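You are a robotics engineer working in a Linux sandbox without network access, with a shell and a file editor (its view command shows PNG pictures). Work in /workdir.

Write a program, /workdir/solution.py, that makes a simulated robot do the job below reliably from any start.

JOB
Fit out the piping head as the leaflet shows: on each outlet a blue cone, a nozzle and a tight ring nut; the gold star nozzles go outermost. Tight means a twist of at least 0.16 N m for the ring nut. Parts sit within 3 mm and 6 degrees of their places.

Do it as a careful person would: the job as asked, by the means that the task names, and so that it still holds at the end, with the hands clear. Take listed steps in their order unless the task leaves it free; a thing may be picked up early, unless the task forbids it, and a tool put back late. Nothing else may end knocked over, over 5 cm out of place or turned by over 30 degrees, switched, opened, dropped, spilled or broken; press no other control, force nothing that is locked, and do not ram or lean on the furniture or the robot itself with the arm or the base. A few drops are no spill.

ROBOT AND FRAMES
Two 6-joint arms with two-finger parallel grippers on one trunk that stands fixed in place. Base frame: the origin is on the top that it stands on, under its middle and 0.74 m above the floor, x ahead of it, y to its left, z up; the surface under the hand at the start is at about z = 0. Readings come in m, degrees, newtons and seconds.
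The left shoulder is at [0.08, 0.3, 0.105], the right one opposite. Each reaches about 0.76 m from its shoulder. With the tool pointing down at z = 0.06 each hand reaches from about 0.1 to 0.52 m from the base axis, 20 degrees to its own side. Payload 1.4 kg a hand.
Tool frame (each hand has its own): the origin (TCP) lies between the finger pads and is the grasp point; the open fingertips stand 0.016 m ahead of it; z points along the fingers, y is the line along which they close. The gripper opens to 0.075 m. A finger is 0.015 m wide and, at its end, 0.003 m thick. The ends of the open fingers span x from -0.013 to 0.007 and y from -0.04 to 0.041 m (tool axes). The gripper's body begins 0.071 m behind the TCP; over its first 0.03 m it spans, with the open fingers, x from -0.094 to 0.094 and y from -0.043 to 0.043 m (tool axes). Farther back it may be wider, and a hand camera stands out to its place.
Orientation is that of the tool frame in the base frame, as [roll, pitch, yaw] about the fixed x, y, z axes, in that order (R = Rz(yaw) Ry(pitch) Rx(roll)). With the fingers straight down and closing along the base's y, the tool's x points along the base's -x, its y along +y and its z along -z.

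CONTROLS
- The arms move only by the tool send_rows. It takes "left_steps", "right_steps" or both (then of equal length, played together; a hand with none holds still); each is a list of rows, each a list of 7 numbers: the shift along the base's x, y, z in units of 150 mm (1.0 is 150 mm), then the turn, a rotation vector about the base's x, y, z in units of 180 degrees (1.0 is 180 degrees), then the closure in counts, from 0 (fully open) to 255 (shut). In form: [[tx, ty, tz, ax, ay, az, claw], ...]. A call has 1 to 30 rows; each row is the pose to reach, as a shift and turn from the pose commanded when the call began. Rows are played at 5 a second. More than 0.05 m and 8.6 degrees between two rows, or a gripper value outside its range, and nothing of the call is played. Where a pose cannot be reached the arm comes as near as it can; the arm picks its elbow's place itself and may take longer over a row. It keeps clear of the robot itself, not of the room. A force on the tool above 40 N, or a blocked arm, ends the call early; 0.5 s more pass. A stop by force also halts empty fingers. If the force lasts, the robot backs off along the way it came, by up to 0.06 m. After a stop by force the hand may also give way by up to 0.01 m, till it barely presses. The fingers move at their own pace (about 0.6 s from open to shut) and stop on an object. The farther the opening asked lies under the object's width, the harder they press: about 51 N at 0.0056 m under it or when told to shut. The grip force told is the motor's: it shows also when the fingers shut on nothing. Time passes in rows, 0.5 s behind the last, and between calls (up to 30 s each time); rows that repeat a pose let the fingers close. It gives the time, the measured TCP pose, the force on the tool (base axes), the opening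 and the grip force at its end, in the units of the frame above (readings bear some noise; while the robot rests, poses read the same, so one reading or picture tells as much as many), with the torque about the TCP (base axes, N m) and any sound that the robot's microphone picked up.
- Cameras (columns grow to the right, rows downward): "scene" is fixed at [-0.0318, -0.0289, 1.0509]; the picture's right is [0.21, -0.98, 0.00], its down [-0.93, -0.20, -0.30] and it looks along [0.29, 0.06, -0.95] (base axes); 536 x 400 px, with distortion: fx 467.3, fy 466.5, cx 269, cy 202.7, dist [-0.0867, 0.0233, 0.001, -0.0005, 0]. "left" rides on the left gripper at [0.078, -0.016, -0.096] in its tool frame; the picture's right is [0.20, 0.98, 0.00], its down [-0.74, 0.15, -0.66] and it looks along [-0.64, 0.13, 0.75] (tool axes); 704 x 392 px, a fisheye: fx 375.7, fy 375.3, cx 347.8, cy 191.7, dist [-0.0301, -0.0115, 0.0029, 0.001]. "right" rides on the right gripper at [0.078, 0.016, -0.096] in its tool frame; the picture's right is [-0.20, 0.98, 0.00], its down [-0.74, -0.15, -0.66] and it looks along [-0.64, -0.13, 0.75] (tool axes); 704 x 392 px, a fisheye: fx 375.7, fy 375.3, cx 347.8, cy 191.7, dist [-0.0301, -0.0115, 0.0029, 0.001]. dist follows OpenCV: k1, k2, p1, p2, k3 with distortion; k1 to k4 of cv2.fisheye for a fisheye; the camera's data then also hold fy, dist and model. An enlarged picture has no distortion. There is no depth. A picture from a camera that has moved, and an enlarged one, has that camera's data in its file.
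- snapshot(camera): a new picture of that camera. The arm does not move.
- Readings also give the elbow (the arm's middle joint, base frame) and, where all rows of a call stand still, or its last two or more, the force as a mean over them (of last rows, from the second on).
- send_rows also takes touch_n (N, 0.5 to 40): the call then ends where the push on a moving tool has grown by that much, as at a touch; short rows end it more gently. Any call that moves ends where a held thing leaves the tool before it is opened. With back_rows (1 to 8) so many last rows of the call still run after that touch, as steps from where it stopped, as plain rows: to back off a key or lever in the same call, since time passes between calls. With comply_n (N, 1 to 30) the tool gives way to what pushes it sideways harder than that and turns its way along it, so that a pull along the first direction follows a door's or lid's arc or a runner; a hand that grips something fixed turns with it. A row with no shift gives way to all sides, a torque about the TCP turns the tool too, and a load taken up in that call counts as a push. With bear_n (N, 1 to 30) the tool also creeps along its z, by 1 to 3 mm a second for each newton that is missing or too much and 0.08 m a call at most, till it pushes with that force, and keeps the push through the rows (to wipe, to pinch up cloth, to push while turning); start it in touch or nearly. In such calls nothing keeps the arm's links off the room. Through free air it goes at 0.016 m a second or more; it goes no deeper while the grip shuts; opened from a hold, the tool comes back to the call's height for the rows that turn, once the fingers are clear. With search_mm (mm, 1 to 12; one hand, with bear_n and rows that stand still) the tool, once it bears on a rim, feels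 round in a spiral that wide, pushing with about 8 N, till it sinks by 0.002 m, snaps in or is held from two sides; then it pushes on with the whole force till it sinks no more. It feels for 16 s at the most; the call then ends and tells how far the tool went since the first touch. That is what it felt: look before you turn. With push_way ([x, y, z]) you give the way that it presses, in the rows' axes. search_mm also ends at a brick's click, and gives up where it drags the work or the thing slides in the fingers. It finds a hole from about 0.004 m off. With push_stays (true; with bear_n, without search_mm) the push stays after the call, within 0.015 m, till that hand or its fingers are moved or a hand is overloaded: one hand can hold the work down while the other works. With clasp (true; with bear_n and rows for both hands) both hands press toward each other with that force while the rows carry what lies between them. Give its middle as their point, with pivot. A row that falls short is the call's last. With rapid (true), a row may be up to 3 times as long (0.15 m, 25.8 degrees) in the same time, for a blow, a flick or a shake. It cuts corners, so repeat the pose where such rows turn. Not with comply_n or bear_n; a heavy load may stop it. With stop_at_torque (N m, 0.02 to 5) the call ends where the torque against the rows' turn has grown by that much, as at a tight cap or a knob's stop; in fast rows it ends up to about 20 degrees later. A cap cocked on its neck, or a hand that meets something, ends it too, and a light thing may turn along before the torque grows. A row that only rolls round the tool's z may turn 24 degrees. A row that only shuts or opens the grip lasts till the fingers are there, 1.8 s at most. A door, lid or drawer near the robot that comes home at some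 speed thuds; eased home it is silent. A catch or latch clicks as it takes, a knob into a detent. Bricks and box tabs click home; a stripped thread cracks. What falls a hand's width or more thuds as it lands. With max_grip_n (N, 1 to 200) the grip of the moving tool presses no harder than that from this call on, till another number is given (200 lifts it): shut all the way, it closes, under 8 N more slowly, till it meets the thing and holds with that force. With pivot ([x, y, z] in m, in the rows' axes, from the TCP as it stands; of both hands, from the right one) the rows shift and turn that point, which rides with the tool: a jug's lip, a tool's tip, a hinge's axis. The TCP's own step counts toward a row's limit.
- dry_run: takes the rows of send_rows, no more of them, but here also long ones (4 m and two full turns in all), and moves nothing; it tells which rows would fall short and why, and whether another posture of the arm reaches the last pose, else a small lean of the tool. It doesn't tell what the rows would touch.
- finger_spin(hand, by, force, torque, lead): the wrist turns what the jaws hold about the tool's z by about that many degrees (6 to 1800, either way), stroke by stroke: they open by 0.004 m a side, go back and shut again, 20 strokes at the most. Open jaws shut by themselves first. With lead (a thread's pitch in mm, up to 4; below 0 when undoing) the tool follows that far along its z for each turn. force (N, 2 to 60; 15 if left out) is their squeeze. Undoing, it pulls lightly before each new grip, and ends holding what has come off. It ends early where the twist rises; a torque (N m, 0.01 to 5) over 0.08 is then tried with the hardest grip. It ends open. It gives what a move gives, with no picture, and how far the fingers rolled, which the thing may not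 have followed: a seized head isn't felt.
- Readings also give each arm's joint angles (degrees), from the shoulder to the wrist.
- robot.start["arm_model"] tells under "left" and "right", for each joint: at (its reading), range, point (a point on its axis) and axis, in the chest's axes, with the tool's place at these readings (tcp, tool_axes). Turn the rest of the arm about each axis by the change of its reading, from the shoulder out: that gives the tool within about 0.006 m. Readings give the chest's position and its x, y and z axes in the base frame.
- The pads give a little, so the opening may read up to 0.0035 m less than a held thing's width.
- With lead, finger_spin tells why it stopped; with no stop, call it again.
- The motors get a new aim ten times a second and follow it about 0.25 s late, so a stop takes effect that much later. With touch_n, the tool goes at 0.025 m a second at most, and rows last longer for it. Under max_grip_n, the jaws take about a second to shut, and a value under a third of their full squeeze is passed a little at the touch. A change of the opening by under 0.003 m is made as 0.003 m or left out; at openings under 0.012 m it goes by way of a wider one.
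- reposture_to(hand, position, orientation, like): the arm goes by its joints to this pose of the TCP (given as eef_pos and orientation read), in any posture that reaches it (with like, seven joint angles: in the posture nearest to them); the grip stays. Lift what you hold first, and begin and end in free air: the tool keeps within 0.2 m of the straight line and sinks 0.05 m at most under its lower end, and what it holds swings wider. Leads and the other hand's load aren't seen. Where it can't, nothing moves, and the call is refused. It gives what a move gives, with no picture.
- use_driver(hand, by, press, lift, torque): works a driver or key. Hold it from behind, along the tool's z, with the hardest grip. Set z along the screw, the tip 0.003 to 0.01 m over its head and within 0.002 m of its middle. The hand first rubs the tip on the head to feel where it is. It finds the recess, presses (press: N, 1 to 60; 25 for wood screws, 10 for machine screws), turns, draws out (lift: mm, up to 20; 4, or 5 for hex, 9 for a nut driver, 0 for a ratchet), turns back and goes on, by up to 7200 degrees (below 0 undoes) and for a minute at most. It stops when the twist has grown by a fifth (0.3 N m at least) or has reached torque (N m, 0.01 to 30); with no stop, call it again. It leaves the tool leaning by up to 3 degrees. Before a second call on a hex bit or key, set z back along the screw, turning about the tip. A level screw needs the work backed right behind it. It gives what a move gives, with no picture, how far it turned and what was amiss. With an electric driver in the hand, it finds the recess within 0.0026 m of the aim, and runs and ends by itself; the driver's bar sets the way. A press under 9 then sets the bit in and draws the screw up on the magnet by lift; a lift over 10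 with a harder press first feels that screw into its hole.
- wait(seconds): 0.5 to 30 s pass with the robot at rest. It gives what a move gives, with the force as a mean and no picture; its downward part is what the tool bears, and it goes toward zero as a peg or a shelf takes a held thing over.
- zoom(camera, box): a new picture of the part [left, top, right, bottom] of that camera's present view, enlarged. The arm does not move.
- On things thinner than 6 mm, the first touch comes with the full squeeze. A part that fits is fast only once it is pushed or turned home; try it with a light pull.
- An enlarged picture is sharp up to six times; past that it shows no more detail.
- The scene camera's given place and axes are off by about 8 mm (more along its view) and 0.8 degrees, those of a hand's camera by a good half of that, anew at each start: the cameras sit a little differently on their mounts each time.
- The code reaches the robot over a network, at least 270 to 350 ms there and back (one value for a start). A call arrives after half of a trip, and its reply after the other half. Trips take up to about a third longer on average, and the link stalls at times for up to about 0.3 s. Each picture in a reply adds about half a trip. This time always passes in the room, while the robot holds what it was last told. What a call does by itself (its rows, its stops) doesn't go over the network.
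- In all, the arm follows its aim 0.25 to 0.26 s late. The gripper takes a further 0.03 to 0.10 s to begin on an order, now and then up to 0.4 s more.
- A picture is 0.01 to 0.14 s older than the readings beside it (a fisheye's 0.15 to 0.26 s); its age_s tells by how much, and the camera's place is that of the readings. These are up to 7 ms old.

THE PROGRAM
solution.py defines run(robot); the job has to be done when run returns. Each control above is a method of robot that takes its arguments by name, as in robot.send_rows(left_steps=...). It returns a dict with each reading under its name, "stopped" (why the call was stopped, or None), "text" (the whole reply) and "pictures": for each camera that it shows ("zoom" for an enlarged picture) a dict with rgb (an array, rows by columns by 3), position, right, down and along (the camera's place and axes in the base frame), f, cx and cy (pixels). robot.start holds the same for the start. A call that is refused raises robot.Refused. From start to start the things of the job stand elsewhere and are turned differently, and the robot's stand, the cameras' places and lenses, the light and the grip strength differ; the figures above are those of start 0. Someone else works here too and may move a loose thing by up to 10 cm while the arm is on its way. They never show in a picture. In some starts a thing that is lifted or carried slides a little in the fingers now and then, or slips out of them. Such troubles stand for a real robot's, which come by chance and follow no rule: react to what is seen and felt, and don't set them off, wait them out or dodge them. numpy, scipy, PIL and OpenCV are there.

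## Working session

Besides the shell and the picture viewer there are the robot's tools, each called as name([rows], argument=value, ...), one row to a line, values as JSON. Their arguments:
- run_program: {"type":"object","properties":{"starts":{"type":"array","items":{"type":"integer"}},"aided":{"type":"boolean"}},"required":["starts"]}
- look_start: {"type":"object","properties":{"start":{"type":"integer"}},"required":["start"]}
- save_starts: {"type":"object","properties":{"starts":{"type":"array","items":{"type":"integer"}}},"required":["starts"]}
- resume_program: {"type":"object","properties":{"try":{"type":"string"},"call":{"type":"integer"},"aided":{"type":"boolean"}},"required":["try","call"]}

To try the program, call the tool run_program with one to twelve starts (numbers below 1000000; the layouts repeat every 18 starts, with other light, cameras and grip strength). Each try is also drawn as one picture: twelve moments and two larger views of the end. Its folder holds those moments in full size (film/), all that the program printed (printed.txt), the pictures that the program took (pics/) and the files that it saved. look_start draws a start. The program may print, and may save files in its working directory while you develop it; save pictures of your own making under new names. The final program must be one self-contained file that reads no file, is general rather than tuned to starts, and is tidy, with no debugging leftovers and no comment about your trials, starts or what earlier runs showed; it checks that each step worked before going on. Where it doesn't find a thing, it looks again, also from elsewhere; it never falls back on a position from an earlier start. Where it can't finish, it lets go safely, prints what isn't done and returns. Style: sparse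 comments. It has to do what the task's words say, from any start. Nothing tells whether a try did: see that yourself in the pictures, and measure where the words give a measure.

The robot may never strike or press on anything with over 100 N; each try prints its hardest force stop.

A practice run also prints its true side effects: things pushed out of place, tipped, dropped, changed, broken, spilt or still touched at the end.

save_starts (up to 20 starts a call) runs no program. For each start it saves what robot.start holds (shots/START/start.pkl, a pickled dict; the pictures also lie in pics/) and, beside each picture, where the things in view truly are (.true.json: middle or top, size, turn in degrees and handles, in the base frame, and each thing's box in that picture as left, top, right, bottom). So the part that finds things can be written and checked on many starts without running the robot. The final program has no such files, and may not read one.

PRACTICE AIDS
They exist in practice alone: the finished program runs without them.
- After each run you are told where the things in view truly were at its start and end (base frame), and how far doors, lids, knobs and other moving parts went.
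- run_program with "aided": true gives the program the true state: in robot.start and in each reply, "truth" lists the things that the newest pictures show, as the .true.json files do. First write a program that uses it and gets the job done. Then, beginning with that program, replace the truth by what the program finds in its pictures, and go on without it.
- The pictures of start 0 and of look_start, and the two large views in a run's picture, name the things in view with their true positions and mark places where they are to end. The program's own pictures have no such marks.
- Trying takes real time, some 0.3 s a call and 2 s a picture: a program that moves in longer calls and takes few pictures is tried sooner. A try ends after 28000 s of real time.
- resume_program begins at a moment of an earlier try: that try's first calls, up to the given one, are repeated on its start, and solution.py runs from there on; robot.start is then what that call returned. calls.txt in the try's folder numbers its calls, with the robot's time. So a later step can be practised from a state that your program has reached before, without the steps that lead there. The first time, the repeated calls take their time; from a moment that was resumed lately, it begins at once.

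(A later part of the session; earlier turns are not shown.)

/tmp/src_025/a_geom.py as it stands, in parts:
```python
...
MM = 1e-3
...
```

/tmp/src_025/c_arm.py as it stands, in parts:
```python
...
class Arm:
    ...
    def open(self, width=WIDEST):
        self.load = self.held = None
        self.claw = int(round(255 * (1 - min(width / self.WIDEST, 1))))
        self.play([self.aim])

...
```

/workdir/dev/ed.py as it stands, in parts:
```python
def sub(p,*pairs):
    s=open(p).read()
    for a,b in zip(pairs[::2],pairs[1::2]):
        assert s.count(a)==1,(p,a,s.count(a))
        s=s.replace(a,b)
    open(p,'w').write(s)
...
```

```bash
cd /workdir && cat src/f_plan.py src/e_look.py
```

```text
# ---------------------------------------------------------------- choosing grasps

LEANS = np.arange(-180, 180, 6) * DEG
# At this lean the wrist is over the nut, and the backs of the fingers pass the next nozzle.
NUT_LEAN = 12 * DEG
JAWS = {"cone": 44 * MM, "plain": 42 * MM, "star": 42 * MM, "nut": 58 * MM}
# Over the outlet's top: where a part's foot comes to rest, where it begins to go on, and where it is clear.
STOPS = {"cone": (-10, 3, 15), "plain": (3, 22, 32), "star": (3, 22, 32), "nut": (-3, 8, 56)}
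LIFT, LAST_LOOK = 42 * MM, 18 * MM
# The tilts at which a part can be let go on the board, each with the tilt at which it comes to rest.
RELEASES = {"cone": {0: 0, 14: 0, 55: 55, 66: 55, 110: 110}, "plain": {0: 0, 11: 0, 22: 0, 101: 101},
            "star": {0: 0, 11: 0, 22: 0, 100: 100}, "nut": {0: 0, 25: 0, 90: 90, 180: 180}}
REGRASP_COST = 5.0
MARGINS = (5 * MM, 0)
# Ever bolder terms for a grasp: the margin kept to the robot's body, and how far short the ground may stop the hand.
TERMS = np.array([(5, 0), (0, 0), (0, 5), (0, 9)]) * MM
STROKE_SLACK = 6 * DEG


def grip(kind, lean):
    """A part's place in the tool frame, when the hand leans toward its camera by this much from the part's axis."""
    corner = 5 * abs(np.cos(lean)) + 6 * abs(np.sin(lean))
    back = max(0, 12 * np.sin(-lean - 42 * DEG))
    height = {"cone": 15 + corner + back if abs(lean) < 57 * DEG else 11.5,
              "nut": 9 + 1.4 * np.cos(lean) * (corner - 5)}.get(kind, 18)
    return Place([0, 0, TIP - 5 * MM], [-np.sin(lean), 0, -np.cos(lean)]).raised(-height * MM)


class Planner:
    """Picks the hand and the grasp, and where to set a part down if one grasp will not do."""

    def __init__(self, world, scout):
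        self.world, self.scout = world, scout
        self.failed = []

    @contextlib.contextmanager
    def trying(self, arm, T):
        """Notes a pose as a poor choice if the arm gets into trouble there."""
        try:
            yield
        except (Blocked, Unseen):
            self.failed.append((arm, T))
            raise

    def costs(self, arm, kind, frames, grips, ignore, lift=LIFT, way=None):
        """The tool's pose and its awkwardness, for each frame of the part and each grip."""
        T = frames[..., None, :, :] @ np.array([inverse(held.frame([0, 1.0, 0])) for held in grips])
        costs = np.full(T.shape[:-2], np.inf)
        open_ = T[..., 2, 2] < -0.5
        poses = T[open_]
        q = arm.joints_for(np.array([arm.lifted(poses, height, way) for height in (0, 10 * MM, 25 * MM, lift)]))
        slack = arm.slack(q).min(0)
        reached = slack > 2 * DEG
        open_[open_] = reached
        if reached.any():
            gaps = np.array([self.world.clearance(arm, each, JAWS[kind], ignore) for each in q[:, reached]])
            cost = (2 * (1 + poses[reached, 2, 2]) + 8 * poses[reached, 2, 1] ** 2 + 0.1 * q[0, reached, 5] ** 2
                    + 4 * np.exp(-slack[reached] / (4 * DEG)) + [2, 2, 1, 1] @ np.exp(-gaps / (4 * MM)))
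            costs[open_] = np.where(gaps.min(0) > -2 * MM, cost, np.inf)
        for other, where in self.failed:
            if other is arm:
                costs += 3 * ((norm(T[..., :3, 3] - where[:3, 3], axis=-1) < 0.025)
                              & ((T[..., :3, :3] * where[:3, :3]).sum((-1, -2)) > 2.7))
        return T, costs

    def round_about(self, arm, kind, place, grips, *more):
        """The same for a part at one place, from all sides."""
        frames = place.frame(cross(UP, place.axis) + [0, 1e-6, 0]) @ pose(about(2, np.arange(0, 360, 10) * DEG), 0 * UP)
        return self.costs(arm, kind, frames, grips, *more)

    def picks(self, arm, part, leeway=0.0):
        """The ways to grasp a part, judged as if it were seen at just the height of its ground."""
        lowest = part.middle[2] - SHAPES[part.kind].rest_height(angle(part.place.axis, UP))
        ground = np.nan_to_num(self.world.ground(part.middle), nan=BOARD_TOP * (lowest > BOARD_TOP / 2))
        sunk = (ground - lowest) * (lowest < ground + 10 * MM) + leeway
        place = Place(part.place.foot + sunk * UP, part.place.axis)
        T, costs = self.round_about(arm, part.kind, place, [grip(part.kind, lean) for lean in LEANS], [part])
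        usable = np.isfinite(costs)
        for height in (LAST_LOOK, LIFT):
            eyes = (arm.lifted(T[usable], height) @ arm.mount)[:, :3, 3]
            sights = part.middle + np.linspace(0.2, 0.8, 9)[:, None, None] * (eyes - part.middle)
            costs[usable] += 2 * np.clip(1 - self.world.from_things(sights, [part]).min(0) / (8 * MM), 0, 1)
        return shifted(T, -sunk * UP), costs

    def mounts(self, arm, outlet, kind, grips):
        rest, _, clear = np.array(STOPS[kind]) * MM
        place = Place(outlet.place.at(rest), self.world.head[:3, 2])
        ignore = [outlet, *(part for part in self.world.loose(kind) if norm(part.place.foot - place.foot) < 15 * MM)]
        T, costs = self.round_about(arm, kind, place, grips, ignore, clear - rest, place.axis)
        if kind == "nut":
            q = arm.joints_for(shifted(T, -THREAD_LENGTH * place.axis))
            free = arm.slack(q) > STROKE_SLACK
            if free.any():
                free[free] = self.world.clearance(arm, q[free], JAWS[kind], ignore) > MM
            runs = [np.cumprod([np.roll(free, sense * i, 0) for i in range(len(T))], axis=0) for sense in (1, -1)]
            stroke = (np.sum(runs, axis=(0, 1)) - 2) * 2 * np.pi / len(T)
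            costs += np.where(stroke > 0, 0.25 * FULL_TURN / np.maximum(stroke, 1e-6), np.inf)
        return T, costs

    def mount_costs(self, outlet, kind):
        """What it costs each arm to put a part on, at each lean."""
        usable = np.abs(LEANS) < (37 if kind == "nut" else 55) * DEG
        costs = np.full((len(self.world.arms), len(LEANS)), np.inf)
        for row, arm in zip(costs, self.world.arms):
            row[usable] = self.mounts(arm, outlet, kind, [grip(kind, lean) for lean in LEANS[usable]])[1].min(0)
        return costs + (np.abs(LEANS / NUT_LEAN - 1) if kind == "nut" else 2.7 * LEANS ** 2)

    def outlook(self, arm, T, outlet):
        """How much of the topmost thing on an outlet would show from this pose, up to what is enough."""
        q = arm.joints_for(T)
        if arm.slack(q) < -2 * DEG or self.world.clearance(arm, q, arm.opening, loaded=True)[0] < -2 * MM:
            return 0
        kind, place = [("outlet", outlet.place), *outlet.stack()][-1]
        covers = [(SHAPES[arm.load.kind], arm.held.moved(T))] if arm.load else []
        return min(arm.view(q=q).outline(SHAPES[kind], place, covers, 2 * MM)[3], 0.75)

    def approach(self, arm, outlet, kind, held):
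        """The pose in which the hand has a part on an outlet, and the one from which it looks at the outlet first."""
        rest, _, clear = np.array(STOPS[kind]) * MM
        poses, costs = (table[:, 0] for table in self.mounts(arm, outlet, kind, [held]))
        axis = self.world.head[:3, 2]
        for margin, T in itertools.product(MARGINS, poses[np.argsort(costs)[:np.isfinite(costs).sum()]]):
            over = shifted(T, (clear - rest) * axis)
            asides = [shifted(over, by * MM * unit(cross(T[:3, 1], axis))) for by in (16, 8, 26, 0, 36, -16)]
            beside = max(asides, key=lambda aside: self.outlook(arm, aside, outlet))
            if self.reaches(arm, [beside, over, T], margin):
                return T, beside
        raise Setback(f"the {arm.side} hand cannot get a {kind} onto an outlet with this grip")

    def resting_frames(self, kind, ignore):
        """Frames in which to let a part go, by tilt, free spot of the board, heading and side."""
        x, y = np.mgrid[-0.11:0.111:0.02, -0.34:0.341:0.02].reshape(2, -1)
        points = carry(self.world.board, np.c_[x, y, np.full(x.size, BOARD_TOP)])
        room = self.world.from_things(points + 8 * MM * UP, ignore)
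        spots = []
        for i in np.argsort(-room):
            if room[i] > min(35 * MM, 0.8 * room.max()) and all(norm(points[i] - spot) > 0.09 for spot in spots):
                spots.append(points[i])
        shape, tilts = SHAPES[kind], np.radians(list(RELEASES[kind]))
        heights = np.array([shape.rest_height(tilt) for tilt in tilts])
        R = (about(2, np.arange(0, 360, 30)[:, None] * DEG) @ about(1, tilts[:, None, None, None])
             @ about(2, np.array([0, np.pi])))
        middles = (np.array(spots) + heights[:, None, None] * UP)[:, :, None, None]
        return pose(R, middles - shape.middle * R[..., 2])

    def next_pair(self, outlets):
        """The part and the outlet to do next, from the matching that needs the least regrasping."""
        pairs = []
        for kind in sorted({outlet.next for outlet in outlets}):
            targets = [outlet for outlet in outlets if outlet.next == kind]
            parts = self.world.loose(kind)[:len(targets)]
            if parts:
                picks = np.array([[self.picks(arm, part)[1].min(0) for arm in self.world.arms] for part in parts])
                mounts = np.array([self.mount_costs(outlet, kind) for outlet in targets])
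                direct = (picks[:, None] + mounts).min((2, 3))
                apart = np.array([[norm(part.middle - outlet.middle) for outlet in targets] for part in parts])
                detour = np.minimum(picks.min((1, 2))[:, None] + mounts.min((1, 2)), 100) + 2 * REGRASP_COST
                on_head = np.array([[part.middle[2] > HEAD_RISE + 5 * MM] for part in parts])
                costs = np.minimum(direct, detour) + 2 * apart - 20 * on_head
                pairs += [(costs[i, j], parts[i], targets[j]) for i, j in zip(*linear_sum_assignment(costs))]
        return min(pairs, key=lambda pair: pair[0])[1:]

    def detours(self, part, mount):
        """For each arm and lean, the cost of going on by setting the part down, and the tool's pose for that."""
        frames = self.resting_frames(part.kind, [part])
        grips = [grip(part.kind, lean) for lean in LEANS]
        tables = [self.costs(arm, part.kind, frames, grips, [part]) for arm in self.world.arms]
        costs = np.stack([table for _, table in tables], axis=-2)
        tilts, rests = np.array(list(RELEASES[part.kind].items())).T
        ahead = mount
        for _ in range(4):
            lying = (costs + ahead).min((3, 4, 5))
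            lying[tilts % 180 == 0] = lying[tilts % 180 == 0].min(2, keepdims=True)
            after = lying[np.searchsorted(tilts, rests)] + ((tilts - rests)[:, None, None] / 14) ** 2
            total = (costs + after[..., None, None, None] + REGRASP_COST).reshape(-1, *mount.shape)
            ahead = np.minimum(mount, total.min(0))
        poses = tables[0][0].reshape(-1, len(LEANS), 4, 4)
        return total.min(0), poses[total.argmin(0), np.arange(len(LEANS))]

    def grasp(self, part, outlet):
        """The arm, its pose and grip, and the pose in which to set the part down if it cannot go on at once."""
        arms = self.world.arms
        mount = self.mount_costs(outlet, part.kind)
        detour, releases = np.full_like(mount, np.inf), None
        for (margin, leeway), attempt in itertools.product(TERMS[part.tries % 3 // 2:], range(25)):
            if attempt == 0:
                poses, picks = (np.array(each) for each in zip(*(self.picks(arm, part, leeway) for arm in arms)))
            if releases is None and not (picks + mount[:, None]).min() < picks.min() + mount.min() + REGRASP_COST:
                detour, releases = self.detours(part, mount)
            total = picks + np.minimum(mount, detour)[:, None]
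            side, spin, lean = np.unravel_index(total.argmin(), total.shape)
            if np.isinf(total.min()):
                continue
            arm, T = arms[side], poses[side, spin, lean]
            dbg("plan", arm.side, "lean", LEANS[lean] / DEG, "pick", picks[side, spin, lean], "mount", mount[side, lean], "detour", detour[side, lean], arm.joints_for(T) / DEG)  #dbg
            if self.reaches(arm, [arm.lifted(T, LIFT), T], margin):
                release = releases[side, lean] if detour[side, lean] < mount[side, lean] else None
                return arm, T, grip(part.kind, LEANS[lean]), release
            picks[side] += 1.5 * ((poses[side, ..., :3, :3] * T[:3, :3]).sum((-1, -2)) > 2.9)
            picks[side, spin, lean] = np.inf
        self.world.forget(part)
        raise Setback(f"no way to grasp a {part.kind} was found")

    def reaches(self, arm, poses, margin):
        """Whether the arm can go through these poses and back, were they nearer to its foot by the margin."""
        inward = margin * unit((arm.base - poses[-1][:3, 3]) * [1, 1, 0])
        stops = arm.joints_for(shifted(np.array(poses), inward))
        if arm.slack(stops).min() < -6 * DEG:
            return False
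        self.scout.make_room(arm)
        try:
            path = arm.path(self.world.route(arm, arm.clipped(stops[0])))
        except NoWay:
            return False
        there = np.vstack([np.linspace(a, b, 1 + 10 // (len(stops) - 1))[1:] for a, b in zip(stops, stops[1:])])
        path = [*thinned(path, len(path) // 10 + 1), *arm.led(np.vstack([stops[0], there, there[-2::-1], stops[0]]))]
        return len(arm.playable(path)) == len(path)

# ---------------------------------------------------------------- looking round

class Scout:
    """Moves the hand cameras over the bench to find the parts."""

    def __init__(self, world):
        self.world = world
        self.rng = np.random.default_rng(1)
        x, y = np.meshgrid(np.arange(0.02, 0.56, 0.03), np.arange(-0.6, 0.61, 0.03))
        spots = np.c_[x.ravel(), y.ravel(), np.full(x.size, 25 * MM)]
        stands = np.array([np.zeros(2), *(arm.base[:2] for arm in world.arms)])
        self.spots = spots[norm(spots[:, None, :2] - stands, axis=2).min(1) > 0.07]
        self.unseen = np.ones(len(self.spots))

    def park(self, arm):
        rest = np.r_[arm.outward * 70, 0, 85, 75, 0, 0] * DEG
        if np.abs(arm.q - rest).max() > 10 * DEG:
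            arm.travel(self.world.route(arm, rest))

    def make_room(self, arm):
        for other in self.world.arms:
            if other is not arm:
                self.park(other)

    def go(self, arm, goal):
        self.make_room(arm)
        arm.travel(self.world.route(arm, goal))

    def vantage_points(self, arm):
        """Safe postures high over the bench, and how well each shows each of the spots."""
        low, high = np.array([-85, -20, 55, 55, -25, -105]) * DEG, np.array([50, 40, 130, 83, 25, 105]) * DEG
        q = self.rng.uniform(low, high, (2500, 6)) * [arm.outward, 1, 1, 1, 1, 1]
        T = arm.tool(q)
        q = q[(T[:, 2, 3] > 0.12) & (T[:, 2, 3] < 0.2) & (T[:, 2, 2] < -0.88)][:500]
        q = q[self.world.clearance(arm, q, Arm.WIDEST, loaded=True) > 20 * MM]
        spots, worth = self.spots, []
        for posture in q:
            view = arm.view(q=posture)
            sight = spots - view.eye
            seen = np.all([view.shows(spots + 25 * MM * side * view.T[:3, 0], 35) for side in (-1, 1)], axis=0)
            steep = np.clip((-unit(sight)[:, 2] - 0.5) / 0.2, 0, 1)
            worth.append(seen * steep * np.clip((0.42 - norm(sight, axis=1)) / 0.1, 0, 1))
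        return q, np.array(worth).reshape(len(q), len(spots))

    def tour(self, need, count):
        """Yields views that between them cover the spots in greatest need of a look."""
        need = np.array(need, float)
        choices = {arm: self.vantage_points(arm) for arm in self.world.arms}
        stops = []
        for _ in range(count):
            arm = max(choices, key=lambda a: (choices[a][1] @ need).max(initial=0))
            q, worth = choices[arm]
            if (worth @ need).max(initial=0) > 0:
                best = np.argmax(worth @ need)
                stops.append((arm, q[best]))
                need *= 1 - 0.85 * worth[best]
                self.unseen *= 1 - 0.5 * worth[best]
                worth[norm(q - q[best], axis=1) < 0.4] = 0
        for arm, q in sorted(stops, key=lambda stop: (stop[0] is not stops[0][0], stop[1][5])):
            try:
                self.go(arm, q)
            except NoWay:
                continue
            if arm.load:
                arm.play([arm.aim])
            else:
                arm.open()
            yield arm.snapshot()

    def survey(self):
        """Finds the head, the board and the parts, and the errors of the arms along with them."""
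        world = self.world
        likely = (self.spots[:, 0] > 0.09) & (self.spots[:, 0] < 0.51) & (np.abs(self.spots[:, 1]) < 0.46)
        views, sightings = [], []
        for count in (14, 10, 10):
            fresh = list(self.tour(likely + 0.1, count))
            views += fresh
            for arm in (arm for arm in world.arms if arm not in world.tips):
                world.tips[arm] = fingertips([v for v in views if v.source[0] is arm])
                arm.align_camera(world.tips[arm])
            for i, view in enumerate(fresh): view.index = i  #dbg
            for view in fresh:
                arm, q = view.source
                view.T, view.fingers = arm.camera(q), Fingers(arm.tool(q), Arm.WIDEST)
                fits = [fit for fit in detect(view) if plausible(fit)]
                show(view, fits, f"survey{view.index:02d}")  #dbg
                sightings += [Sighting(fit) for fit in fits]
                view.levels.clear()
            for within in (12, 20, 28, 14):
                world.things = world.group(sightings, within * MM)
                world.calibrate()
            world.things = [t for t in world.things if -8 * MM < t.middle[2] < 75 * MM]
            if world.find_head(world.loose("outlet")):
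                break
        else:
            raise Setback("the piping head was not found")
        world.things = [t for kind, count in STOCK.items() for t in world.loose(kind)[:count]]
        world.calibrate()
        world.find_board(views)
        world.calibrate()
        for t in world.things + world.outlets: dbg(t.kind, t.middle / MM, t.place.axis / DEG, len(t.sightings), t.evidence)  #dbg
        dbg("board", world.board[:2, 3] / MM, world.board[1, 0] / DEG, "head", world.head[:3, 2] / DEG)  #dbg
        for arm in world.arms: dbg(arm.side, arm.bias[:13] / DEG, arm.bias[13:19] / MM, arm.bias[19:] / DEG)  #dbg

    def widening(self, places):
        """Yields views of ever more of the bench around these places."""
        for spread, count in ((0.07, 3), (0.15, 6), (0.4, 12), (2.0, 14)):
            yield from self.tour(sum((np.exp(-0.5 * (norm(self.spots[:, :2] - place[:2], axis=1) / spread) ** 2)
                                      for place in places), 0.01 * self.unseen), count)

    def seek(self, kind, count):
        """Looks round until so many loose parts of a kind are known; tells whether they are."""
        for view in self.widening([place for missed, place in self.world.misses if missed == kind][-1:]):
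            fits = [fit for fit in detect(view, STOCK) + detect(view, [kind], HEAD_RISE) + scan(view, kind)
                    if plausible(fit)]
            show(view, fits, "seek")  #dbg
            self.world.take_in(fits)
            if len(self.world.loose(kind)) >= count:
                return True
        return False

    def seek_head(self):
        """Finds the head anew, by its outlets or by what is on them."""
        world, sightings = self.world, []
        for view in self.widening([outlet.middle for outlet in world.outlets]):
            fits = [outlet_under(fit) for fit in detect(view, SEAT, HEAD_RISE)] + detect(view, ["outlet"])
            show(view, fits, "head")  #dbg
            sightings += [Sighting(fit) for fit in fits
                          if plausible(fit) and fit.place.foot[2] > 40 * MM and fit.place.axis[2] > 0.9]
            if world.find_head(world.group(sightings, 14 * MM)):
                world.calibrate()
                return
        raise Setback("the piping head was not found")


def outlet_under(fit):
    return Fit(fit.view, "outlet", fit.place.raised(-SEAT[fit.kind]), fit.quality, 0.6 * fit.share)


def plausible(fit):
    return fit.quality > 0.4 and on_bench(fit.middle) and -0.04 < fit.middle[2] < 0.11 and norm(fit.middle[:2]) > 0.06
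```

```bash
cd /workdir && cat src/d_world.py && cat src/z_dev.py
```

```text
# ---------------------------------------------------------------- what is where

# Each thing's bulk as cylinders: radius, bottom and top in mm.
BULK = {"cone": ((9, 0, 10), (15, 10, 13), (11.5, 13, 29)), "nut": ((22, 0, 18),),
        "plain": ((15, 0, 2), (12.5, 2, 18), (10, 18, 32), (8, 32, 45)),
        "star": ((15, 0, 2), (12.5, 2, 18), (10.5, 18, 32), (8.5, 32, 45)),
        "outlet": ((17, -13, 0),), "holder": ((13.5, 0, 11),)}
BOARD_SIZE = np.array([0.30, 0.78])
STOCK = {"cone": 4, "star": 2, "plain": 2, "nut": 4, "holder": 4}
NOZZLES = ("star", "plain", "plain", "star")


def outside(excess):
    """The distance to a box, from how far a point lies beyond each pair of its faces."""
    return norm(np.maximum(excess, 0), axis=-1) + np.minimum(excess.max(-1), 0)


def from_segment(points, a, b):
    t = np.clip(((points - a) * (b - a)).sum(-1) / ((b - a) ** 2).sum(-1), 0, 1)
    return norm(points - a - t[..., None] * (b - a), axis=-1)


def from_part(points, kind, place):
    height = (points - place.foot) @ place.axis
    out = norm(points - place.foot - height[..., None] * place.axis, axis=-1)
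    return np.min([outside(np.stack([out - r * MM, np.maximum(low * MM - height, height - high * MM)], axis=-1))
                   for r, low, high in BULK[kind]], axis=0)


class Sighting:
    """A fit, kept in the camera's frame so that it can be placed anew as the arm's model improves."""

    def __init__(self, fit):
        self.arm, self.q = fit.view.source
        self.kind, self.local, self.quality, self.pixels = fit.kind, fit.local, fit.quality, fit.pixels
        self.middle = fit.local.at(SHAPES[fit.kind].middle)
        distance, doubt = norm(self.middle), 1 / fit.share ** 2
        sideways = 0.6 * MM + doubt * 0.3 * distance / fit.view.focal[0]
        depth = 0.6 * MM + doubt * distance * (0.002 + 8 / fit.pixels ** 2)
        sight = unit(self.middle)
        self.whiten = np.array([*across(sight), sight]) / np.array([[sideways], [sideways], [depth]])
        self.tilt = (0.4 + doubt * 900 / fit.pixels ** 2) * DEG

    @property
    def place(self):
        return self.local.moved(self.arm.camera(self.q))


class Thing:
    def __init__(self, kind, place, sightings=()):
        self.kind, self.place, self.sightings = kind, place, list(sightings)
        self.tries = 0

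    @property
    def middle(self):
        return self.place.at(SHAPES[self.kind].middle)

    @property
    def evidence(self):
        return sum(s.quality - 0.35 for s in self.sightings)


class Outlet(Thing):
    def __init__(self, nozzle):
        super().__init__("outlet", None)
        self.wanted, self.filled = ("cone", nozzle, "nut"), 0
        self.nut, self.turned, self.visits = None, 0.0, 0
        self.restarted = self.tight = False

    @property
    def next(self):
        return (*self.wanted, None)[self.filled]

    def stack(self):
        """The parts on the outlet, each at its seat."""
        return [(kind, self.place.raised(SEAT[kind])) for kind in self.wanted[:self.filled]]


class World:
    """The things on the bench. Each sighting of them also serves to find the errors of the arms."""

    def __init__(self, arms):
        self.arms = arms
        self.things, self.outlets, self.records = [], [], []
        self.tips, self.misses = {}, []
        self.board = self.head = None

    def loose(self, kind):
        """The things of a kind that are neither fitted nor given up, the surest first."""
        return sorted((t for t in self.things if t.kind == kind and t.tries < 10), key=lambda t: -t.evidence)

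    def ground(self, point):
        """The height of the table or the board under a point; NaN near the board's edge."""
        beyond = outside(np.abs(carry(inverse(self.board), point)[:2]) - BOARD_SIZE / 2)
        return BOARD_TOP * (beyond < 0) if abs(beyond) > 10 * MM else np.nan

    def footing(self, thing):
        """The height of the ground on which a thing stands upright; NaN if that is in doubt."""
        if thing.kind == "outlet" or thing.place.axis[2] < 0.97:
            return np.nan
        if self.board is None:
            return np.nan if thing.kind == "cone" else BOARD_TOP
        ground = self.ground(thing.place.foot)
        return ground if abs(thing.place.foot[2] - ground) < 7 * MM else np.nan

    def calibrate(self):
        records = self.records + [t for t in self.things + self.outlets if t.sightings]
        seen = [s for t in records for s in t.sightings]
        if not seen:
            return
        owner = np.repeat(np.arange(len(records)), [len(t.sightings) for t in records])
        q, middles, axes, whiten, tilts = (np.array(column) for column in zip(
            *[(s.q, s.middle, s.local.axis, s.whiten, s.tilt) for s in seen]))
        by_arm = [np.array([s.arm is arm for s in seen]) for arm in self.arms]
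        heights = np.array([self.footing(t) + SHAPES[t.kind].middle for t in records])
        standing, heights = np.isfinite(heights), np.nan_to_num(heights)
        trust = [np.ones(len(seen)), np.ones(len(seen)), standing * 1.0]

        def total(values):
            sums = np.zeros((len(records),) + values.shape[1:])
            np.add.at(sums, owner, values)
            return sums

        def misfit(x):
            biases = x.reshape(2, -1) * Arm.SPREAD
            T = np.zeros((len(seen), 4, 4))
            for arm, bias, its in zip(self.arms, biases, by_arm):
                T[its] = arm.camera(q[its], bias)
            R = T[:, :3, :3]
            points = np.einsum("nij,nj->ni", R, middles) + T[:, :3, 3]
            directions = np.einsum("nij,nj->ni", R, axes)
            W = whiten @ R.transpose(0, 2, 1)
            weight = trust[0][:, None, None] * W.transpose(0, 2, 1) @ W
            level = trust[2] / (0.7 * MM) ** 2
            centres = np.linalg.solve(total(weight) + level[:, None, None] * np.outer(UP, UP),
                                      total(weight @ points[..., None]) + np.outer(level * heights, UP)[..., None])
            centres = centres[..., 0]
            mean_axes = unit(total(directions * (trust[1] / tilts ** 2)[:, None]))
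            expected = np.where(standing[:, None], UP, mean_axes)
            groups = [np.einsum("nij,nj->ni", W, points - centres[owner]),
                      (directions - expected[owner]) / tilts[:, None],
                      (standing * (centres[:, 2] - heights))[:, None] / (0.7 * MM)]
            tips = [(unit(carry(inverse(arm.camera_mount(bias)), FINGERTIPS)) - self.tips[arm]).ravel() / 0.001
                    for arm, bias in zip(self.arms, biases) if arm in self.tips]
            flat = np.concatenate([x, *tips, *((g * np.sqrt(w)[:, None]).ravel() for g, w in zip(groups, trust))])
            return flat, groups, centres, expected

        x = np.concatenate([arm.bias / Arm.SPREAD for arm in self.arms])
        for width in (8, 4, 2.5, 2.5):
            for _ in range(3):
                trust = [1 / (1 + (g ** 2).sum(1) / width ** 2) for g in misfit(x)[1]]
                trust[2] *= standing
            r = misfit(x)[0]
            J = np.array([(misfit(x + 1e-3 * e)[0] - r) / 1e-3 for e in np.eye(len(x))]).T
            x = x - np.linalg.solve(J.T @ J, J.T @ r)
        for arm, bias in zip(self.arms, x.reshape(2, -1) * Arm.SPREAD):
            arm.bias = bias
        for thing, centre, axis in zip(records, *misfit(x)[2:]):
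            thing.place = Place(centre - SHAPES[thing.kind].middle * axis, axis)
        if self.outlets:
            feet = np.array([o.place.foot for o in self.outlets])
            along = unit(feet[-1] - feet[0])
            side = unit(cross(sum(o.place.axis * sum(s.tilt ** -2 for s in o.sightings) for o in self.outlets), along))
            self.head = pose(np.array([along, side, cross(along, side)]).T, feet.mean(0))

    def assign(self, sighting, things, within):
        """The thing that a sighting shows, if any. Its depth counts less than its direction."""
        to_camera = inverse(sighting.arm.camera(sighting.q))
        sight = unit(sighting.middle)

        def gap(thing):
            offset = carry(to_camera, thing.middle) - sighting.middle
            return norm(offset - 0.6 * (offset @ sight) * sight)

        return min((t for t in things if t.kind == sighting.kind and gap(t) < within), key=gap, default=None)

    def group(self, sightings, within):
        things = []
        for s in sorted(sightings, key=lambda s: -s.pixels * s.quality):
            thing = self.assign(s, [t for t in things if all(o.q is not s.q for o in t.sightings)], within)
            if thing:
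                thing.sightings.append(s)
            else:
                things.append(Thing(s.kind, s.place, [s]))
        return things

    def take_in(self, fits):
        """Adds the parts that were not known to be there."""
        for fit in fits:
            known = self.things + [Thing(*part) for o in self.outlets for part in o.stack()]
            missed = sum(kind == fit.kind and norm(place - fit.middle) < 12 * MM for kind, place in self.misses)
            surplus = sum(thing.kind == fit.kind for thing in known) >= STOCK[fit.kind]
            sure = fit.quality > max(0.38 + 0.05 * missed * (missed > 1), 0.58 * surplus)
            steep = unit(fit.middle - fit.view.eye)[2] < -0.55
            gap = self.from_things(fit.middle[None])[0]
            free = min(fit.middle[2], self.from_stands(fit.middle)) > 3 * MM and (fit.kind == "nut" or gap > 0)
            borne = min(fit.middle[2] - BOARD_TOP, gap) < 38 * MM
            if sure and steep and free and borne and not self.assign(Sighting(fit), known, 14 * MM):
                dbg("  new", fit.kind, fit.middle / MM, fit.place.axis, fit.quality)  #dbg
                self.things.append(Thing(fit.kind, fit.place, [Sighting(fit)]))

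    def adopt(self, part):
        """Tells whether a part sits on an outlet that is due for it, and notes it there if so."""
        reach = 5 * MM + THREAD_LENGTH * (part.kind == "nut")
        for outlet in self.outlets:
            side, height = Place(outlet.place.foot, self.head[:3, 2]).split(part.place.foot)
            if norm(side) < 20 * MM: dbg("  seated", side / MM, (height - SEAT[part.kind]) / MM, angle(part.place.axis, self.head[:3, 2]) / DEG)  #dbg
            seated = norm(side) < 6 * MM and -6 * MM < height - SEAT[part.kind] < reach
            if outlet.next == part.kind and seated and angle(part.place.axis, self.head[:3, 2]) < 5 * DEG:
                self.remove(part)
                outlet.filled += 1
                return True
        return False

    def forget(self, thing):
        """Gives up what is known of a thing, so that it is sought anew."""
        self.remove(thing)
        self.misses.append((thing.kind, thing.middle))

    def remove(self, thing):
        self.displace(thing, thing.place)
        self.things.remove(thing)

    def displace(self, thing, place):
        """Notes that a thing is no longer where it was seen."""
        if thing.sightings:
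            self.records.append(Thing(thing.kind, thing.place, thing.sightings))
        thing.place, thing.sightings = place, []

    def observe(self, thing, fit):
        """Takes in a close look; gives the thing's place as seen from the hand's present posture."""
        if norm(fit.middle - thing.middle) > 9 * MM or angle(fit.place.axis, thing.place.axis) > 9 * DEG:
            dbg("  moved", thing.kind, (fit.middle - thing.middle) / MM)  #dbg
            self.displace(thing, fit.place)
        sighting = Sighting(fit)
        thing.sightings.append(sighting)
        self.calibrate()
        return sighting.place

    def find_head(self, found):
        """Picks the four evenly spaced outlets from among those seen; tells whether there are such."""
        best, chosen = 0, []
        for a, b in itertools.combinations(sorted(found, key=lambda t: -t.middle[1]), 2):
            if abs(norm(a.middle - b.middle) - 3 * OUTLET_GAP) < 15 * MM:
                spots = np.linspace(a.middle, b.middle, 4)
                row = [min(found, key=lambda t: norm(t.middle - spot)) for spot in spots]
                evidence = sum(t.evidence for t in row)
                if max(norm(t.middle - spot) for t, spot in zip(row, spots)) < 12 * MM and evidence > best:
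                    best, chosen = evidence, row
        if chosen and not self.outlets:
            self.outlets = [Outlet(nozzle) for nozzle in NOZZLES]
        for outlet, seen in zip(self.outlets, chosen):
            self.displace(outlet, seen.place)
            outlet.sightings = seen.sightings
        return bool(chosen)

    def find_board(self, views):
        """Lays the board's rectangle over the ground that has the colour of wood."""
        cell = 4 * MM
        grid = np.stack([*np.meshgrid(np.arange(0, 0.6, cell), np.arange(-0.64, 0.64, cell), indexing="ij")], axis=-1)
        points = np.c_[grid.reshape(-1, 2), np.full(grid[..., 0].size, BOARD_TOP / 2)]
        votes, counts = np.zeros(len(points)), np.zeros(len(points))
        for arm in self.arms:
            cells, warmth = [], []
            for view in (v for v in views if v.source[0] is arm):
                now = arm.view(q=view.source[1])
                seen = np.flatnonzero(now.shows(points) & (unit(points - now.eye)[:, 2] < -0.5))
                u, v = np.round(now.project(points[seen])).astype(int).T
                rgb = view.rgb[v, u] + 1.0
                cells.append(seen[rgb[:, 0] > 90])
                warmth.append(np.clip(255 * (1 - rgb[:, 2] / rgb[:, 0]), 0, 255)[rgb[:, 0] > 90].astype(np.uint8))
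            cells, warmth = np.concatenate(cells), np.concatenate(warmth)
            limit = cv2.threshold(warmth[None], 0, 1, cv2.THRESH_OTSU)[0]
            np.add.at(votes, cells, np.where(warmth > limit, 1, -1))
            np.add.at(counts, cells, 1)
        wood = (votes / (counts + 0.5)).reshape(grid.shape[:2]).astype(np.float32)
        best = -np.inf
        for yaw in np.arange(-12, 12.1, 0.5) * DEG:
            R = about(2, yaw)
            offsets = (np.mgrid[-60:61, -110:111].transpose(1, 2, 0) * cell) @ R[:2, :2]
            plank = np.clip(0.5 - (np.abs(offsets) - BOARD_SIZE / 2).max(-1) / cell, 0, 1).astype(np.float32)
            score = cv2.filter2D(wood, -1, plank, borderType=cv2.BORDER_CONSTANT)
            if score.max() > best:
                best, self.board = score.max(), pose(R, np.r_[points[score.argmax(), :2], 0])

    def from_things(self, points, ignore=()):
        """The distance from each point to the head or the nearest part."""
        gaps = np.full(points.shape[:-1], 0.1)
        parts = [(t.kind, t.place) for t in self.things + self.outlets if t not in ignore]
        parts += [part for o in self.outlets if o not in ignore for part in o.stack()]
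        for kind, place in parts:
            near = (np.abs(points[..., 0] - place.foot[0]) < 0.1) & (np.abs(points[..., 1] - place.foot[1]) < 0.1)
            gaps[near] = np.minimum(gaps[near], from_part(points[near], kind, place))
        if self.head is not None:
            local = carry(inverse(self.head), points) / MM
            for middle, half in ((-30, (152, 32, 17)), (-45, (165, 42, 4))):
                gaps = np.minimum(gaps, outside(np.abs(local - [0, 0, middle]) - half) * MM)
        return gaps

    def from_furniture(self, points):
        """The distance to the table, the board and the leaflet that leans behind it."""
        if self.board is None:
            return np.minimum(points[..., 2] - 0.09, 0.8 * (0.43 + 0.7 * points[..., 2] - points[..., 0]))
        local = carry(inverse(self.board), points)
        board = outside(np.abs(local) - [*BOARD_SIZE / 2, BOARD_TOP])
        leaflet = 0.8 * (BOARD_SIZE[0] / 2 + 0.02 + 0.7 * local[..., 2] - local[..., 0])
        return np.minimum(np.minimum(board, leaflet), points[..., 2])

    def from_stands(self, points):
        """The distance to the trunk and to the feet of the arms."""
        gaps = [norm(points, axis=-1) - 0.055, norm(points[..., :2], axis=-1) - 0.027]
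        for arm in self.arms:
            foot = arm.base * [1, 1, 0]
            gaps += [outside(np.abs(points - foot) - [0.037, 0.1, 0.01]), from_segment(points, foot, arm.base) - 0.04]
        return np.min(gaps, axis=0)

    def from_body(self, arm, q):
        """The gap between the hand and the robot as the robot reckons it: by its readings, with open jaws."""
        T, joints = arm.chain(q)
        spheres = arm.spheres(Arm.WIDEST)
        hand, shoulder, elbow = carry(T, spheres[:, :3]), joints[:, :1], joints[:, 1:2]
        gaps = [from_segment(hand, shoulder, shoulder + share * (elbow - shoulder)) - radius
                for share, radius in ((0.01, 0.045), (0.13, 0.039), (1, 0.029))]
        return (np.min([*gaps, self.from_stands(hand)], axis=0) - spheres[:, 3]).min(1)

    def clearance(self, arm, q, opening, ignore=(), loaded=False):
        """The least gap between the arm and all else, for each of the postures."""
        q = np.atleast_2d(q)
        spheres = arm.spheres(opening)
        if loaded and arm.load:
            kind, place = arm.load.kind, arm.held
            rims = [circle(place.at(z * MM), place.axis, (r - 4) * MM, 4)
                    for r, low, high in BULK[kind] for z in (low + 3, high - 3)]
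            spheres = np.r_[spheres, np.c_[np.vstack(rims), np.full(4 * len(rims), 5 * MM)]]
        joints = arm.chain(q)[1]
        forearm = np.linspace(joints[:, 1], joints[:, 2], 5, axis=1)
        points = np.concatenate([carry(arm.tool(q), spheres[:, :3]), forearm, joints[:, 4:]], axis=1)
        radii = np.r_[spheres[:, 3] + 0.03 * norm(spheres[:, :3], axis=1), np.full(6, 0.05)]
        gaps = np.min([self.from_things(points, ignore), self.from_furniture(points), self.from_stands(points)], axis=0)
        return np.minimum((gaps - radii).min(1), self.from_body(arm, q))

    def route(self, arm, goal):
        """Postures that take the arm to the goal, clear of everything."""
        start = arm.q
        ends = self.clearance(arm, [start, goal], arm.opening, loaded=True)
        rng = np.random.default_rng(0)

        def raised(q, by):
            return arm.clipped(q - by * np.array([0, 0.8, 0.2, 0, 0, 0]), 4 * DEG)

        options = [[]] + [[raised(start, by), raised(goal, by)] for by in np.array([6, 12, 20, 30]) * DEG]
        for spread in np.linspace(0.1, 0.45, 120):
            tucked = [np.r_[q[0], 0, 1.45, 1.2, 0, q[5]] + rng.normal(0, spread, 6) for q in (start, goal)]
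            options.append([raised(q + rng.uniform(0.1, 1) * (t - q), 0) for q, t in zip((start, goal), tucked)])
        best = (-np.inf, None)
        for stops in options:
            postures = [start, *stops, goal]
            path = np.array([q for a, b in zip(postures, postures[1:]) for q in arm.line(a, b, 0.25)])
            places = arm.tool(np.array([start, *path]))[:, :3, 3]
            needed = np.min([np.full(len(path), 22 * MM), *(end - 2 * MM + 0.2 * norm(places[1:] - places[i], axis=1)
                                                            for end, i in zip(ends, (0, -1)))], axis=0)
            spare = ((self.clearance(arm, path, arm.opening, loaded=True) - needed) / np.maximum(needed, 0.01)).min()
            if spare > best[0]:
                best = (spare, postures[1:])
            if spare >= 0:
                break
        dbg("  route", len(best[1]), best[0], ends / MM)  #dbg
        if best[0] < -0.7:
            raise NoWay(f"the {arm.side} arm has no free way")
        return best[1]


import time as _time, pickle as _pickle, traceback as _tb
np.set_printoptions(precision=1, suppress=True, linewidth=200)
_S = {"t": 0, "n": 0, "calls": 0, "truth": None, "rec": []}
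def dbg(*a):
    with open("log.txt", "a") as f:
        print(f"[{_S['calls']} {_S['t']:.0f}s]", *[round(float(x), 2) if isinstance(x, (float, np.floating)) else x for x in a], file=f)
def trace(arm):
    r = arm.state
    skip = ("time", "left_", "right_", "chest", "left joints", "right joints")
    odd = [l for l in r["text"].split("\n") if not l.startswith(skip)]
    if odd or r["stopped"]: dbg("  !!", r["stopped"], odd)
    _S["rec"].append((_S["calls"], arm.side, arm.aim.copy(), arm.q, r[arm.side + "_contact_force"], r[arm.side + "_torque"], arm.opening))
def show(view, fits, name, covers=()):
    im = view.rgb[:, :, ::-1].copy()
    for f in fits:
        if f is None: continue
        u = view.outline(SHAPES[f.kind], f.place, [c for c in covers if norm(c[1].foot - f.place.foot) > 1e-6], max(1e-3, 3 / view.scale(f.middle)))[1]
        for a in u: cv2.circle(im, (int(a[0] * 8), int(a[1] * 8)), 6, (0, 255, 0), -1, cv2.LINE_AA, 3)
        if len(u): cv2.putText(im, f"{f.kind[0]}{f.quality:.2f}", tuple((u.min(0) + [0, -2]).astype(int).tolist()), 0, 0.7, (0, 0, 255), 2)
    cv2.imwrite(f"d_{_S['calls']:04d}_{name}.jpg", im)
    if view.source: _pickle.dump((view.T, view.fingers.to_tool, view.source[0].opening, view.source[0].side, view.source[1], _S["n"], [f and (f.kind, f.place.foot, f.place.axis) for f in fits]), open(f"d_{_S['calls']:04d}_{name}.pkl", "wb"))
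class _Robot:
    def __init__(self, robot): self._r = robot; self.start = robot.start; self.Refused = robot.Refused
    def __getattr__(self, name):
        def call(**kw):
            _S["calls"] += 1
            if _S["t"] - _S.setdefault("t0", self.start.get("time", 0)) > CAP: raise RuntimeError("dev time cap")
            r = getattr(self._r, name)(**kw)
            _S["t"] = r.get("time", _S["t"]); _S["truth"] = r.get("truth") or _S["truth"]; _S["n"] += len(r.get("pictures") or ())
            return r
        return call
def tru(point):
    T = [t for t in _S["truth"] or [] if norm(np.array(t["centre"]) - point) < 0.04 and "board" not in t["name"]]
    return [(t["name"], t["centre"], t["tilt"], t["yaw"]) for t in T]
RESUME = globals().get("RESUME")
CAP = globals().get("CAP", 2600)
def checkpoint(fitter):
    G = globals()
    class P(_pickle.Pickler):
        def persistent_id(s, o):
            if isinstance(o, type) and G.get(o.__name__) is o: return o.__name__
            if isinstance(o, _Robot): return "robot"
            if isinstance(o, np.ndarray) and o.dtype == np.uint8 and o.ndim == 3: return o.shape
    P(open(f"ck_{_S['calls']:04d}.pkl", "wb")).dump((_S["calls"], fitter))
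def restore(robot, data=None):
    import io, base64, zlib
    class U(_pickle.Unpickler):
        def persistent_load(s, k): return robot if k == "robot" else np.zeros(k, np.uint8) if isinstance(k, tuple) else globals()[k]
    _S["calls"], fitter = U(io.BytesIO(data or zlib.decompress(base64.b85decode(RESUME)))).load()
    return fitter
_run = run
if RESUME:
    def _run(robot):
        fitter = restore(robot); globals().get("tweak", id)(fitter); fitter.work(); fitter.finish()
_run = globals().get('experiment', _run)
def run(robot):
    t = _time.time(); c = _time.process_time()
    try: _run(_Robot(robot))
    except Exception: dbg(_tb.format_exc()); print(_tb.format_exc()[-600:])
    dbg("real", _time.time() - t, "cpu", _time.process_time() - c, "pics", _S["n"])
    _pickle.dump(_S["rec"], open("rec.pkl", "wb"))
```

```bash
cd /workdir && sed -n 1,70p src/a_geom.py && echo ... && tail -32 src/b_vision.py && cat dev/sum.py && cat dev/ed.py
```

```text
"""Fits cones, nozzles and ring nuts to the piping head, guided by the hand cameras."""
import contextlib
import itertools
import re

import cv2
import numpy as np
from scipy.optimize import linear_sum_assignment
from scipy.spatial.transform import Rotation

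MM = 1e-3
DEG = np.pi / 180
UP = np.array([0.0, 0.0, 1.0])
norm = np.linalg.norm


# ---------------------------------------------------------------- geometry

def unit(v):
    v = np.asarray(v, float)
    return v / (norm(v, axis=-1, keepdims=True) + 1e-12)


def cross(a, b):
    a, b = np.asarray(a), np.asarray(b)
    return a[..., [1, 2, 0]] * b[..., [2, 0, 1]] - a[..., [2, 0, 1]] * b[..., [1, 2, 0]]


def turn(vector):
    return cv2.Rodrigues(np.asarray(vector, float))[0]


def turn_of(R):
    return Rotation.from_matrix(R).as_rotvec()


def angle(a, b):
    return float(np.arctan2(norm(cross(a, b)), np.dot(a, b)))


def swing(a, b):
    """The shortest turn that takes direction a to direction b."""
    return turn(unit(cross(a, b)) * angle(a, b))


def across(axis):
    u = unit(cross(axis, [1.0, 0, 0] if abs(axis[0]) < 0.8 else [0, 1.0, 0]))
    return u, cross(axis, u)


def circle(centre, axis, radius, count=24):
    t = np.linspace(0, 2 * np.pi, count, endpoint=False)[:, None]
    u, v = across(axis)
    return centre + radius * (np.cos(t) * u + np.sin(t) * v)


def about(axis, angles):
    R = np.zeros(np.shape(angles) + (3, 3))
    i, j = (axis + 1) % 3, (axis + 2) % 3
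    R[..., axis, axis] = 1
    R[..., i, i] = R[..., j, j] = np.cos(angles)
    R[..., j, i], R[..., i, j] = np.sin(angles), -np.sin(angles)
    return R


def pose(R, p):
    T = np.zeros(np.broadcast_shapes(np.shape(R)[:-2], np.shape(p)[:-1]) + (4, 4))
    T[..., :3, :3], T[..., :3, 3], T[..., 3, 3] = R, p, 1
    return T

...
    """Looks for a fallen part by its outline alone, all over the near ground."""
    shape = SHAPES[kind]
    x, y = np.mgrid[-0.3:0.3:0.05, -0.3:0.3:0.05].reshape(2, -1)
    middles = np.c_[x + view.eye[0], y + view.eye[1], np.full(x.size, 18 * MM)]
    middles = middles[view.shows(middles) & on_bench(middles) & (norm(middles - view.eye, axis=1) < 0.36)]
    rough = []
    for middle in middles:
        guesses = [Place(middle - shape.middle * axis, axis) for axis in fallen_axes(kind)]
        rough += ranked(found for guess in guesses for found in match(view, shape, guess, 27 * MM, 0))[:1]
    fits = [search(view, kind, place.at(shape.middle), fallen_axes(kind)) for _, place in ranked(rough)[:6]]
    return [fit for fit in fits if fit and fit.quality > 0.5 and fit.share > 0.6]


def fingertips(views):
    """The rays, in the camera's axes, to the tips of the open fingers."""
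    view = views[0]
    value = np.max([v.rgb.max(2) for v in views], axis=0).astype(np.float32)
    tool = inverse(view.fingers.to_tool)
    rays = []
    for tip in FINGERTIPS:
        pixel, back = view.project(carry(tool, np.array([tip, tip - [5 * MM, 0, 20 * MM]])))
        patch = cv2.resize(cv2.getRectSubPix(value, (81, 81), tuple(pixel)), None, fx=3, fy=3)
        dark = patch < (np.percentile(patch, 2) + np.percentile(patch, 70)) / 2
        _, labels, stats, _ = cv2.connectedComponentsWithStats(dark.astype(np.uint8))
        finger = np.argwhere(labels == 1 + stats[1:, cv2.CC_STAT_AREA].argmax())[:, ::-1]
        ahead = finger @ unit(pixel - back)
        rays.append(view.rays(pixel + (finger[ahead > ahead.max() - 9].mean(0) - 121) / 3)[0] @ view.T[:3, :3])
    return np.array(rays)


FINGERTIPS = np.array([[3.5, -39, 15], [3.5, 39, 15]]) * MM

import sys,re,glob
for pat in sys.argv[1:]:
  for d in sorted(glob.glob(f'/workdir/runs/{pat}*')):
    L=open(d+'/log.txt').read().splitlines()
    sb=[re.sub(r' \d+s\] SETBACK','',l)[:90] for l in L if 'SETBACK' in l]
    stops=[l.split()[4] for l in L if '  stroke' in l and 'True' in l]
    slides=[l.split()[0] for l in L if '  grip' in l and (max(abs(float(x)) for x in re.search(r'change \[(.*?)\]',l)[1].split())>2.5 or float(l.split()[-3])>4)]
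    print(d.split('/')[-1],L[-1][:45],'steps',sum('STEP' in l for l in L),'stops',stops,'slides',slides,'dry',sum('] dry' in l for l in L),'short',sum('out of reach' in l for l in L))
    for s in sb[:12]: print('   ',s)
def sub(p,*pairs):
    s=open(p).read()
    for a,b in zip(pairs[::2],pairs[1::2]):
        assert s.count(a)==1,(p,a,s.count(a))
        s=s.replace(a,b)
    open(p,'w').write(s)
def cut(p,a,b,new):
    s=open(p).read();i=s.index(a);j=s.index(b,i) if b else len(s)
    open(p,'w').write(s[:i]+new+s[j:])
A,B,C,D,E,F,G=('/workdir/src/%s.py'%n for n in 'a_geom b_vision c_arm d_world e_look f_plan g_job'.split())
```

```bash
cd /workdir && grep -n "^[A-Z_, ]* = " src/a_geom.py src/b_vision.py
```

```text
src/a_geom.py:11:MM = 1e-3
src/a_geom.py:12:DEG = np.pi / 180
src/a_geom.py:13:UP = np.array([0.0, 0.0, 1.0])
src/a_geom.py:58:    R = np.zeros(np.shape(angles) + (3, 3))
src/a_geom.py:67:    T = np.zeros(np.broadcast_shapes(np.shape(R)[:-2], np.shape(p)[:-1]) + (4, 4))
src/a_geom.py:113:    R = swing(T[:3, :3] @ held.axis, place.axis) @ T[:3, :3]
src/a_geom.py:130:        B = np.array([*across(place.axis), place.axis])
src/a_geom.py:131:        P, D = (points - place.foot) @ B.T, unit(eye - points) @ B.T
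src/a_geom.py:179:SHAPES = {
src/a_geom.py:191:REST_TILTS = {"cone": (110, 55, 180), "plain": (101,), "star": (100,), "nut": (180, 25, 90)}
src/a_geom.py:193:SEAT = {"cone": -10 * MM, "plain": 3 * MM, "star": 3 * MM, "nut": -9 * MM}
src/a_geom.py:194:THREAD_LENGTH, THREAD_PITCH = 6 * MM, 2 * MM
src/a_geom.py:195:FULL_TURN = 2 * np.pi * THREAD_LENGTH / THREAD_PITCH
src/a_geom.py:196:BOARD_TOP = 12 * MM
src/a_geom.py:197:HEAD_RISE = 45 * MM
src/a_geom.py:198:OUTLET_GAP = 70 * MM
src/a_geom.py:199:TIP = 16 * MM
src/b_vision.py:15:        P, E = carry(self.to_tool, points) / MM, carry(self.to_tool, eye) / MM
src/b_vision.py:41:        X = (np.atleast_2d(points) - self.eye) @ self.T[:3, :3]
src/b_vision.py:193:        J = np.array([((view.project(points + 0.01 * m) - pixels) * normals).sum(1) for m in moves]).T * 100 / shrink
src/b_vision.py:203:            H = (weights.sum(2) @ outer).reshape(-1, 5, 5) + stiffness
src/b_vision.py:365:FINGERTIPS = np.array([[3.5, -39, 15], [3.5, 39, 15]]) * MM
```

```bash
cd /workdir && python3 - <<'E'
exec(open('dev/ed.py').read())
sub(B,"\n\nFINGERTIPS = np.array([[3.5, -39, 15], [3.5, 39, 15]]) * MM\n","")
sub(A,"TIP = 16 * MM\n","TIP = 16 * MM\nFINGERTIPS = np.array([[3.5, -39, 15], [3.5, 39, 15]]) * MM\n")
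E
tail -4 src/b_vision.py | cat -A | cut -c1-60; python3 dev/build.py; df -h /workdir | tail -1
```

```text
        ahead = finger @ unit(pixel - back)$
        rays.append(view.rays(pixel + (finger[ahead > ahead.
    return np.array(rays)$
$
2146 lines
/dev/vda        252G  8.1G   74G  10% /
```

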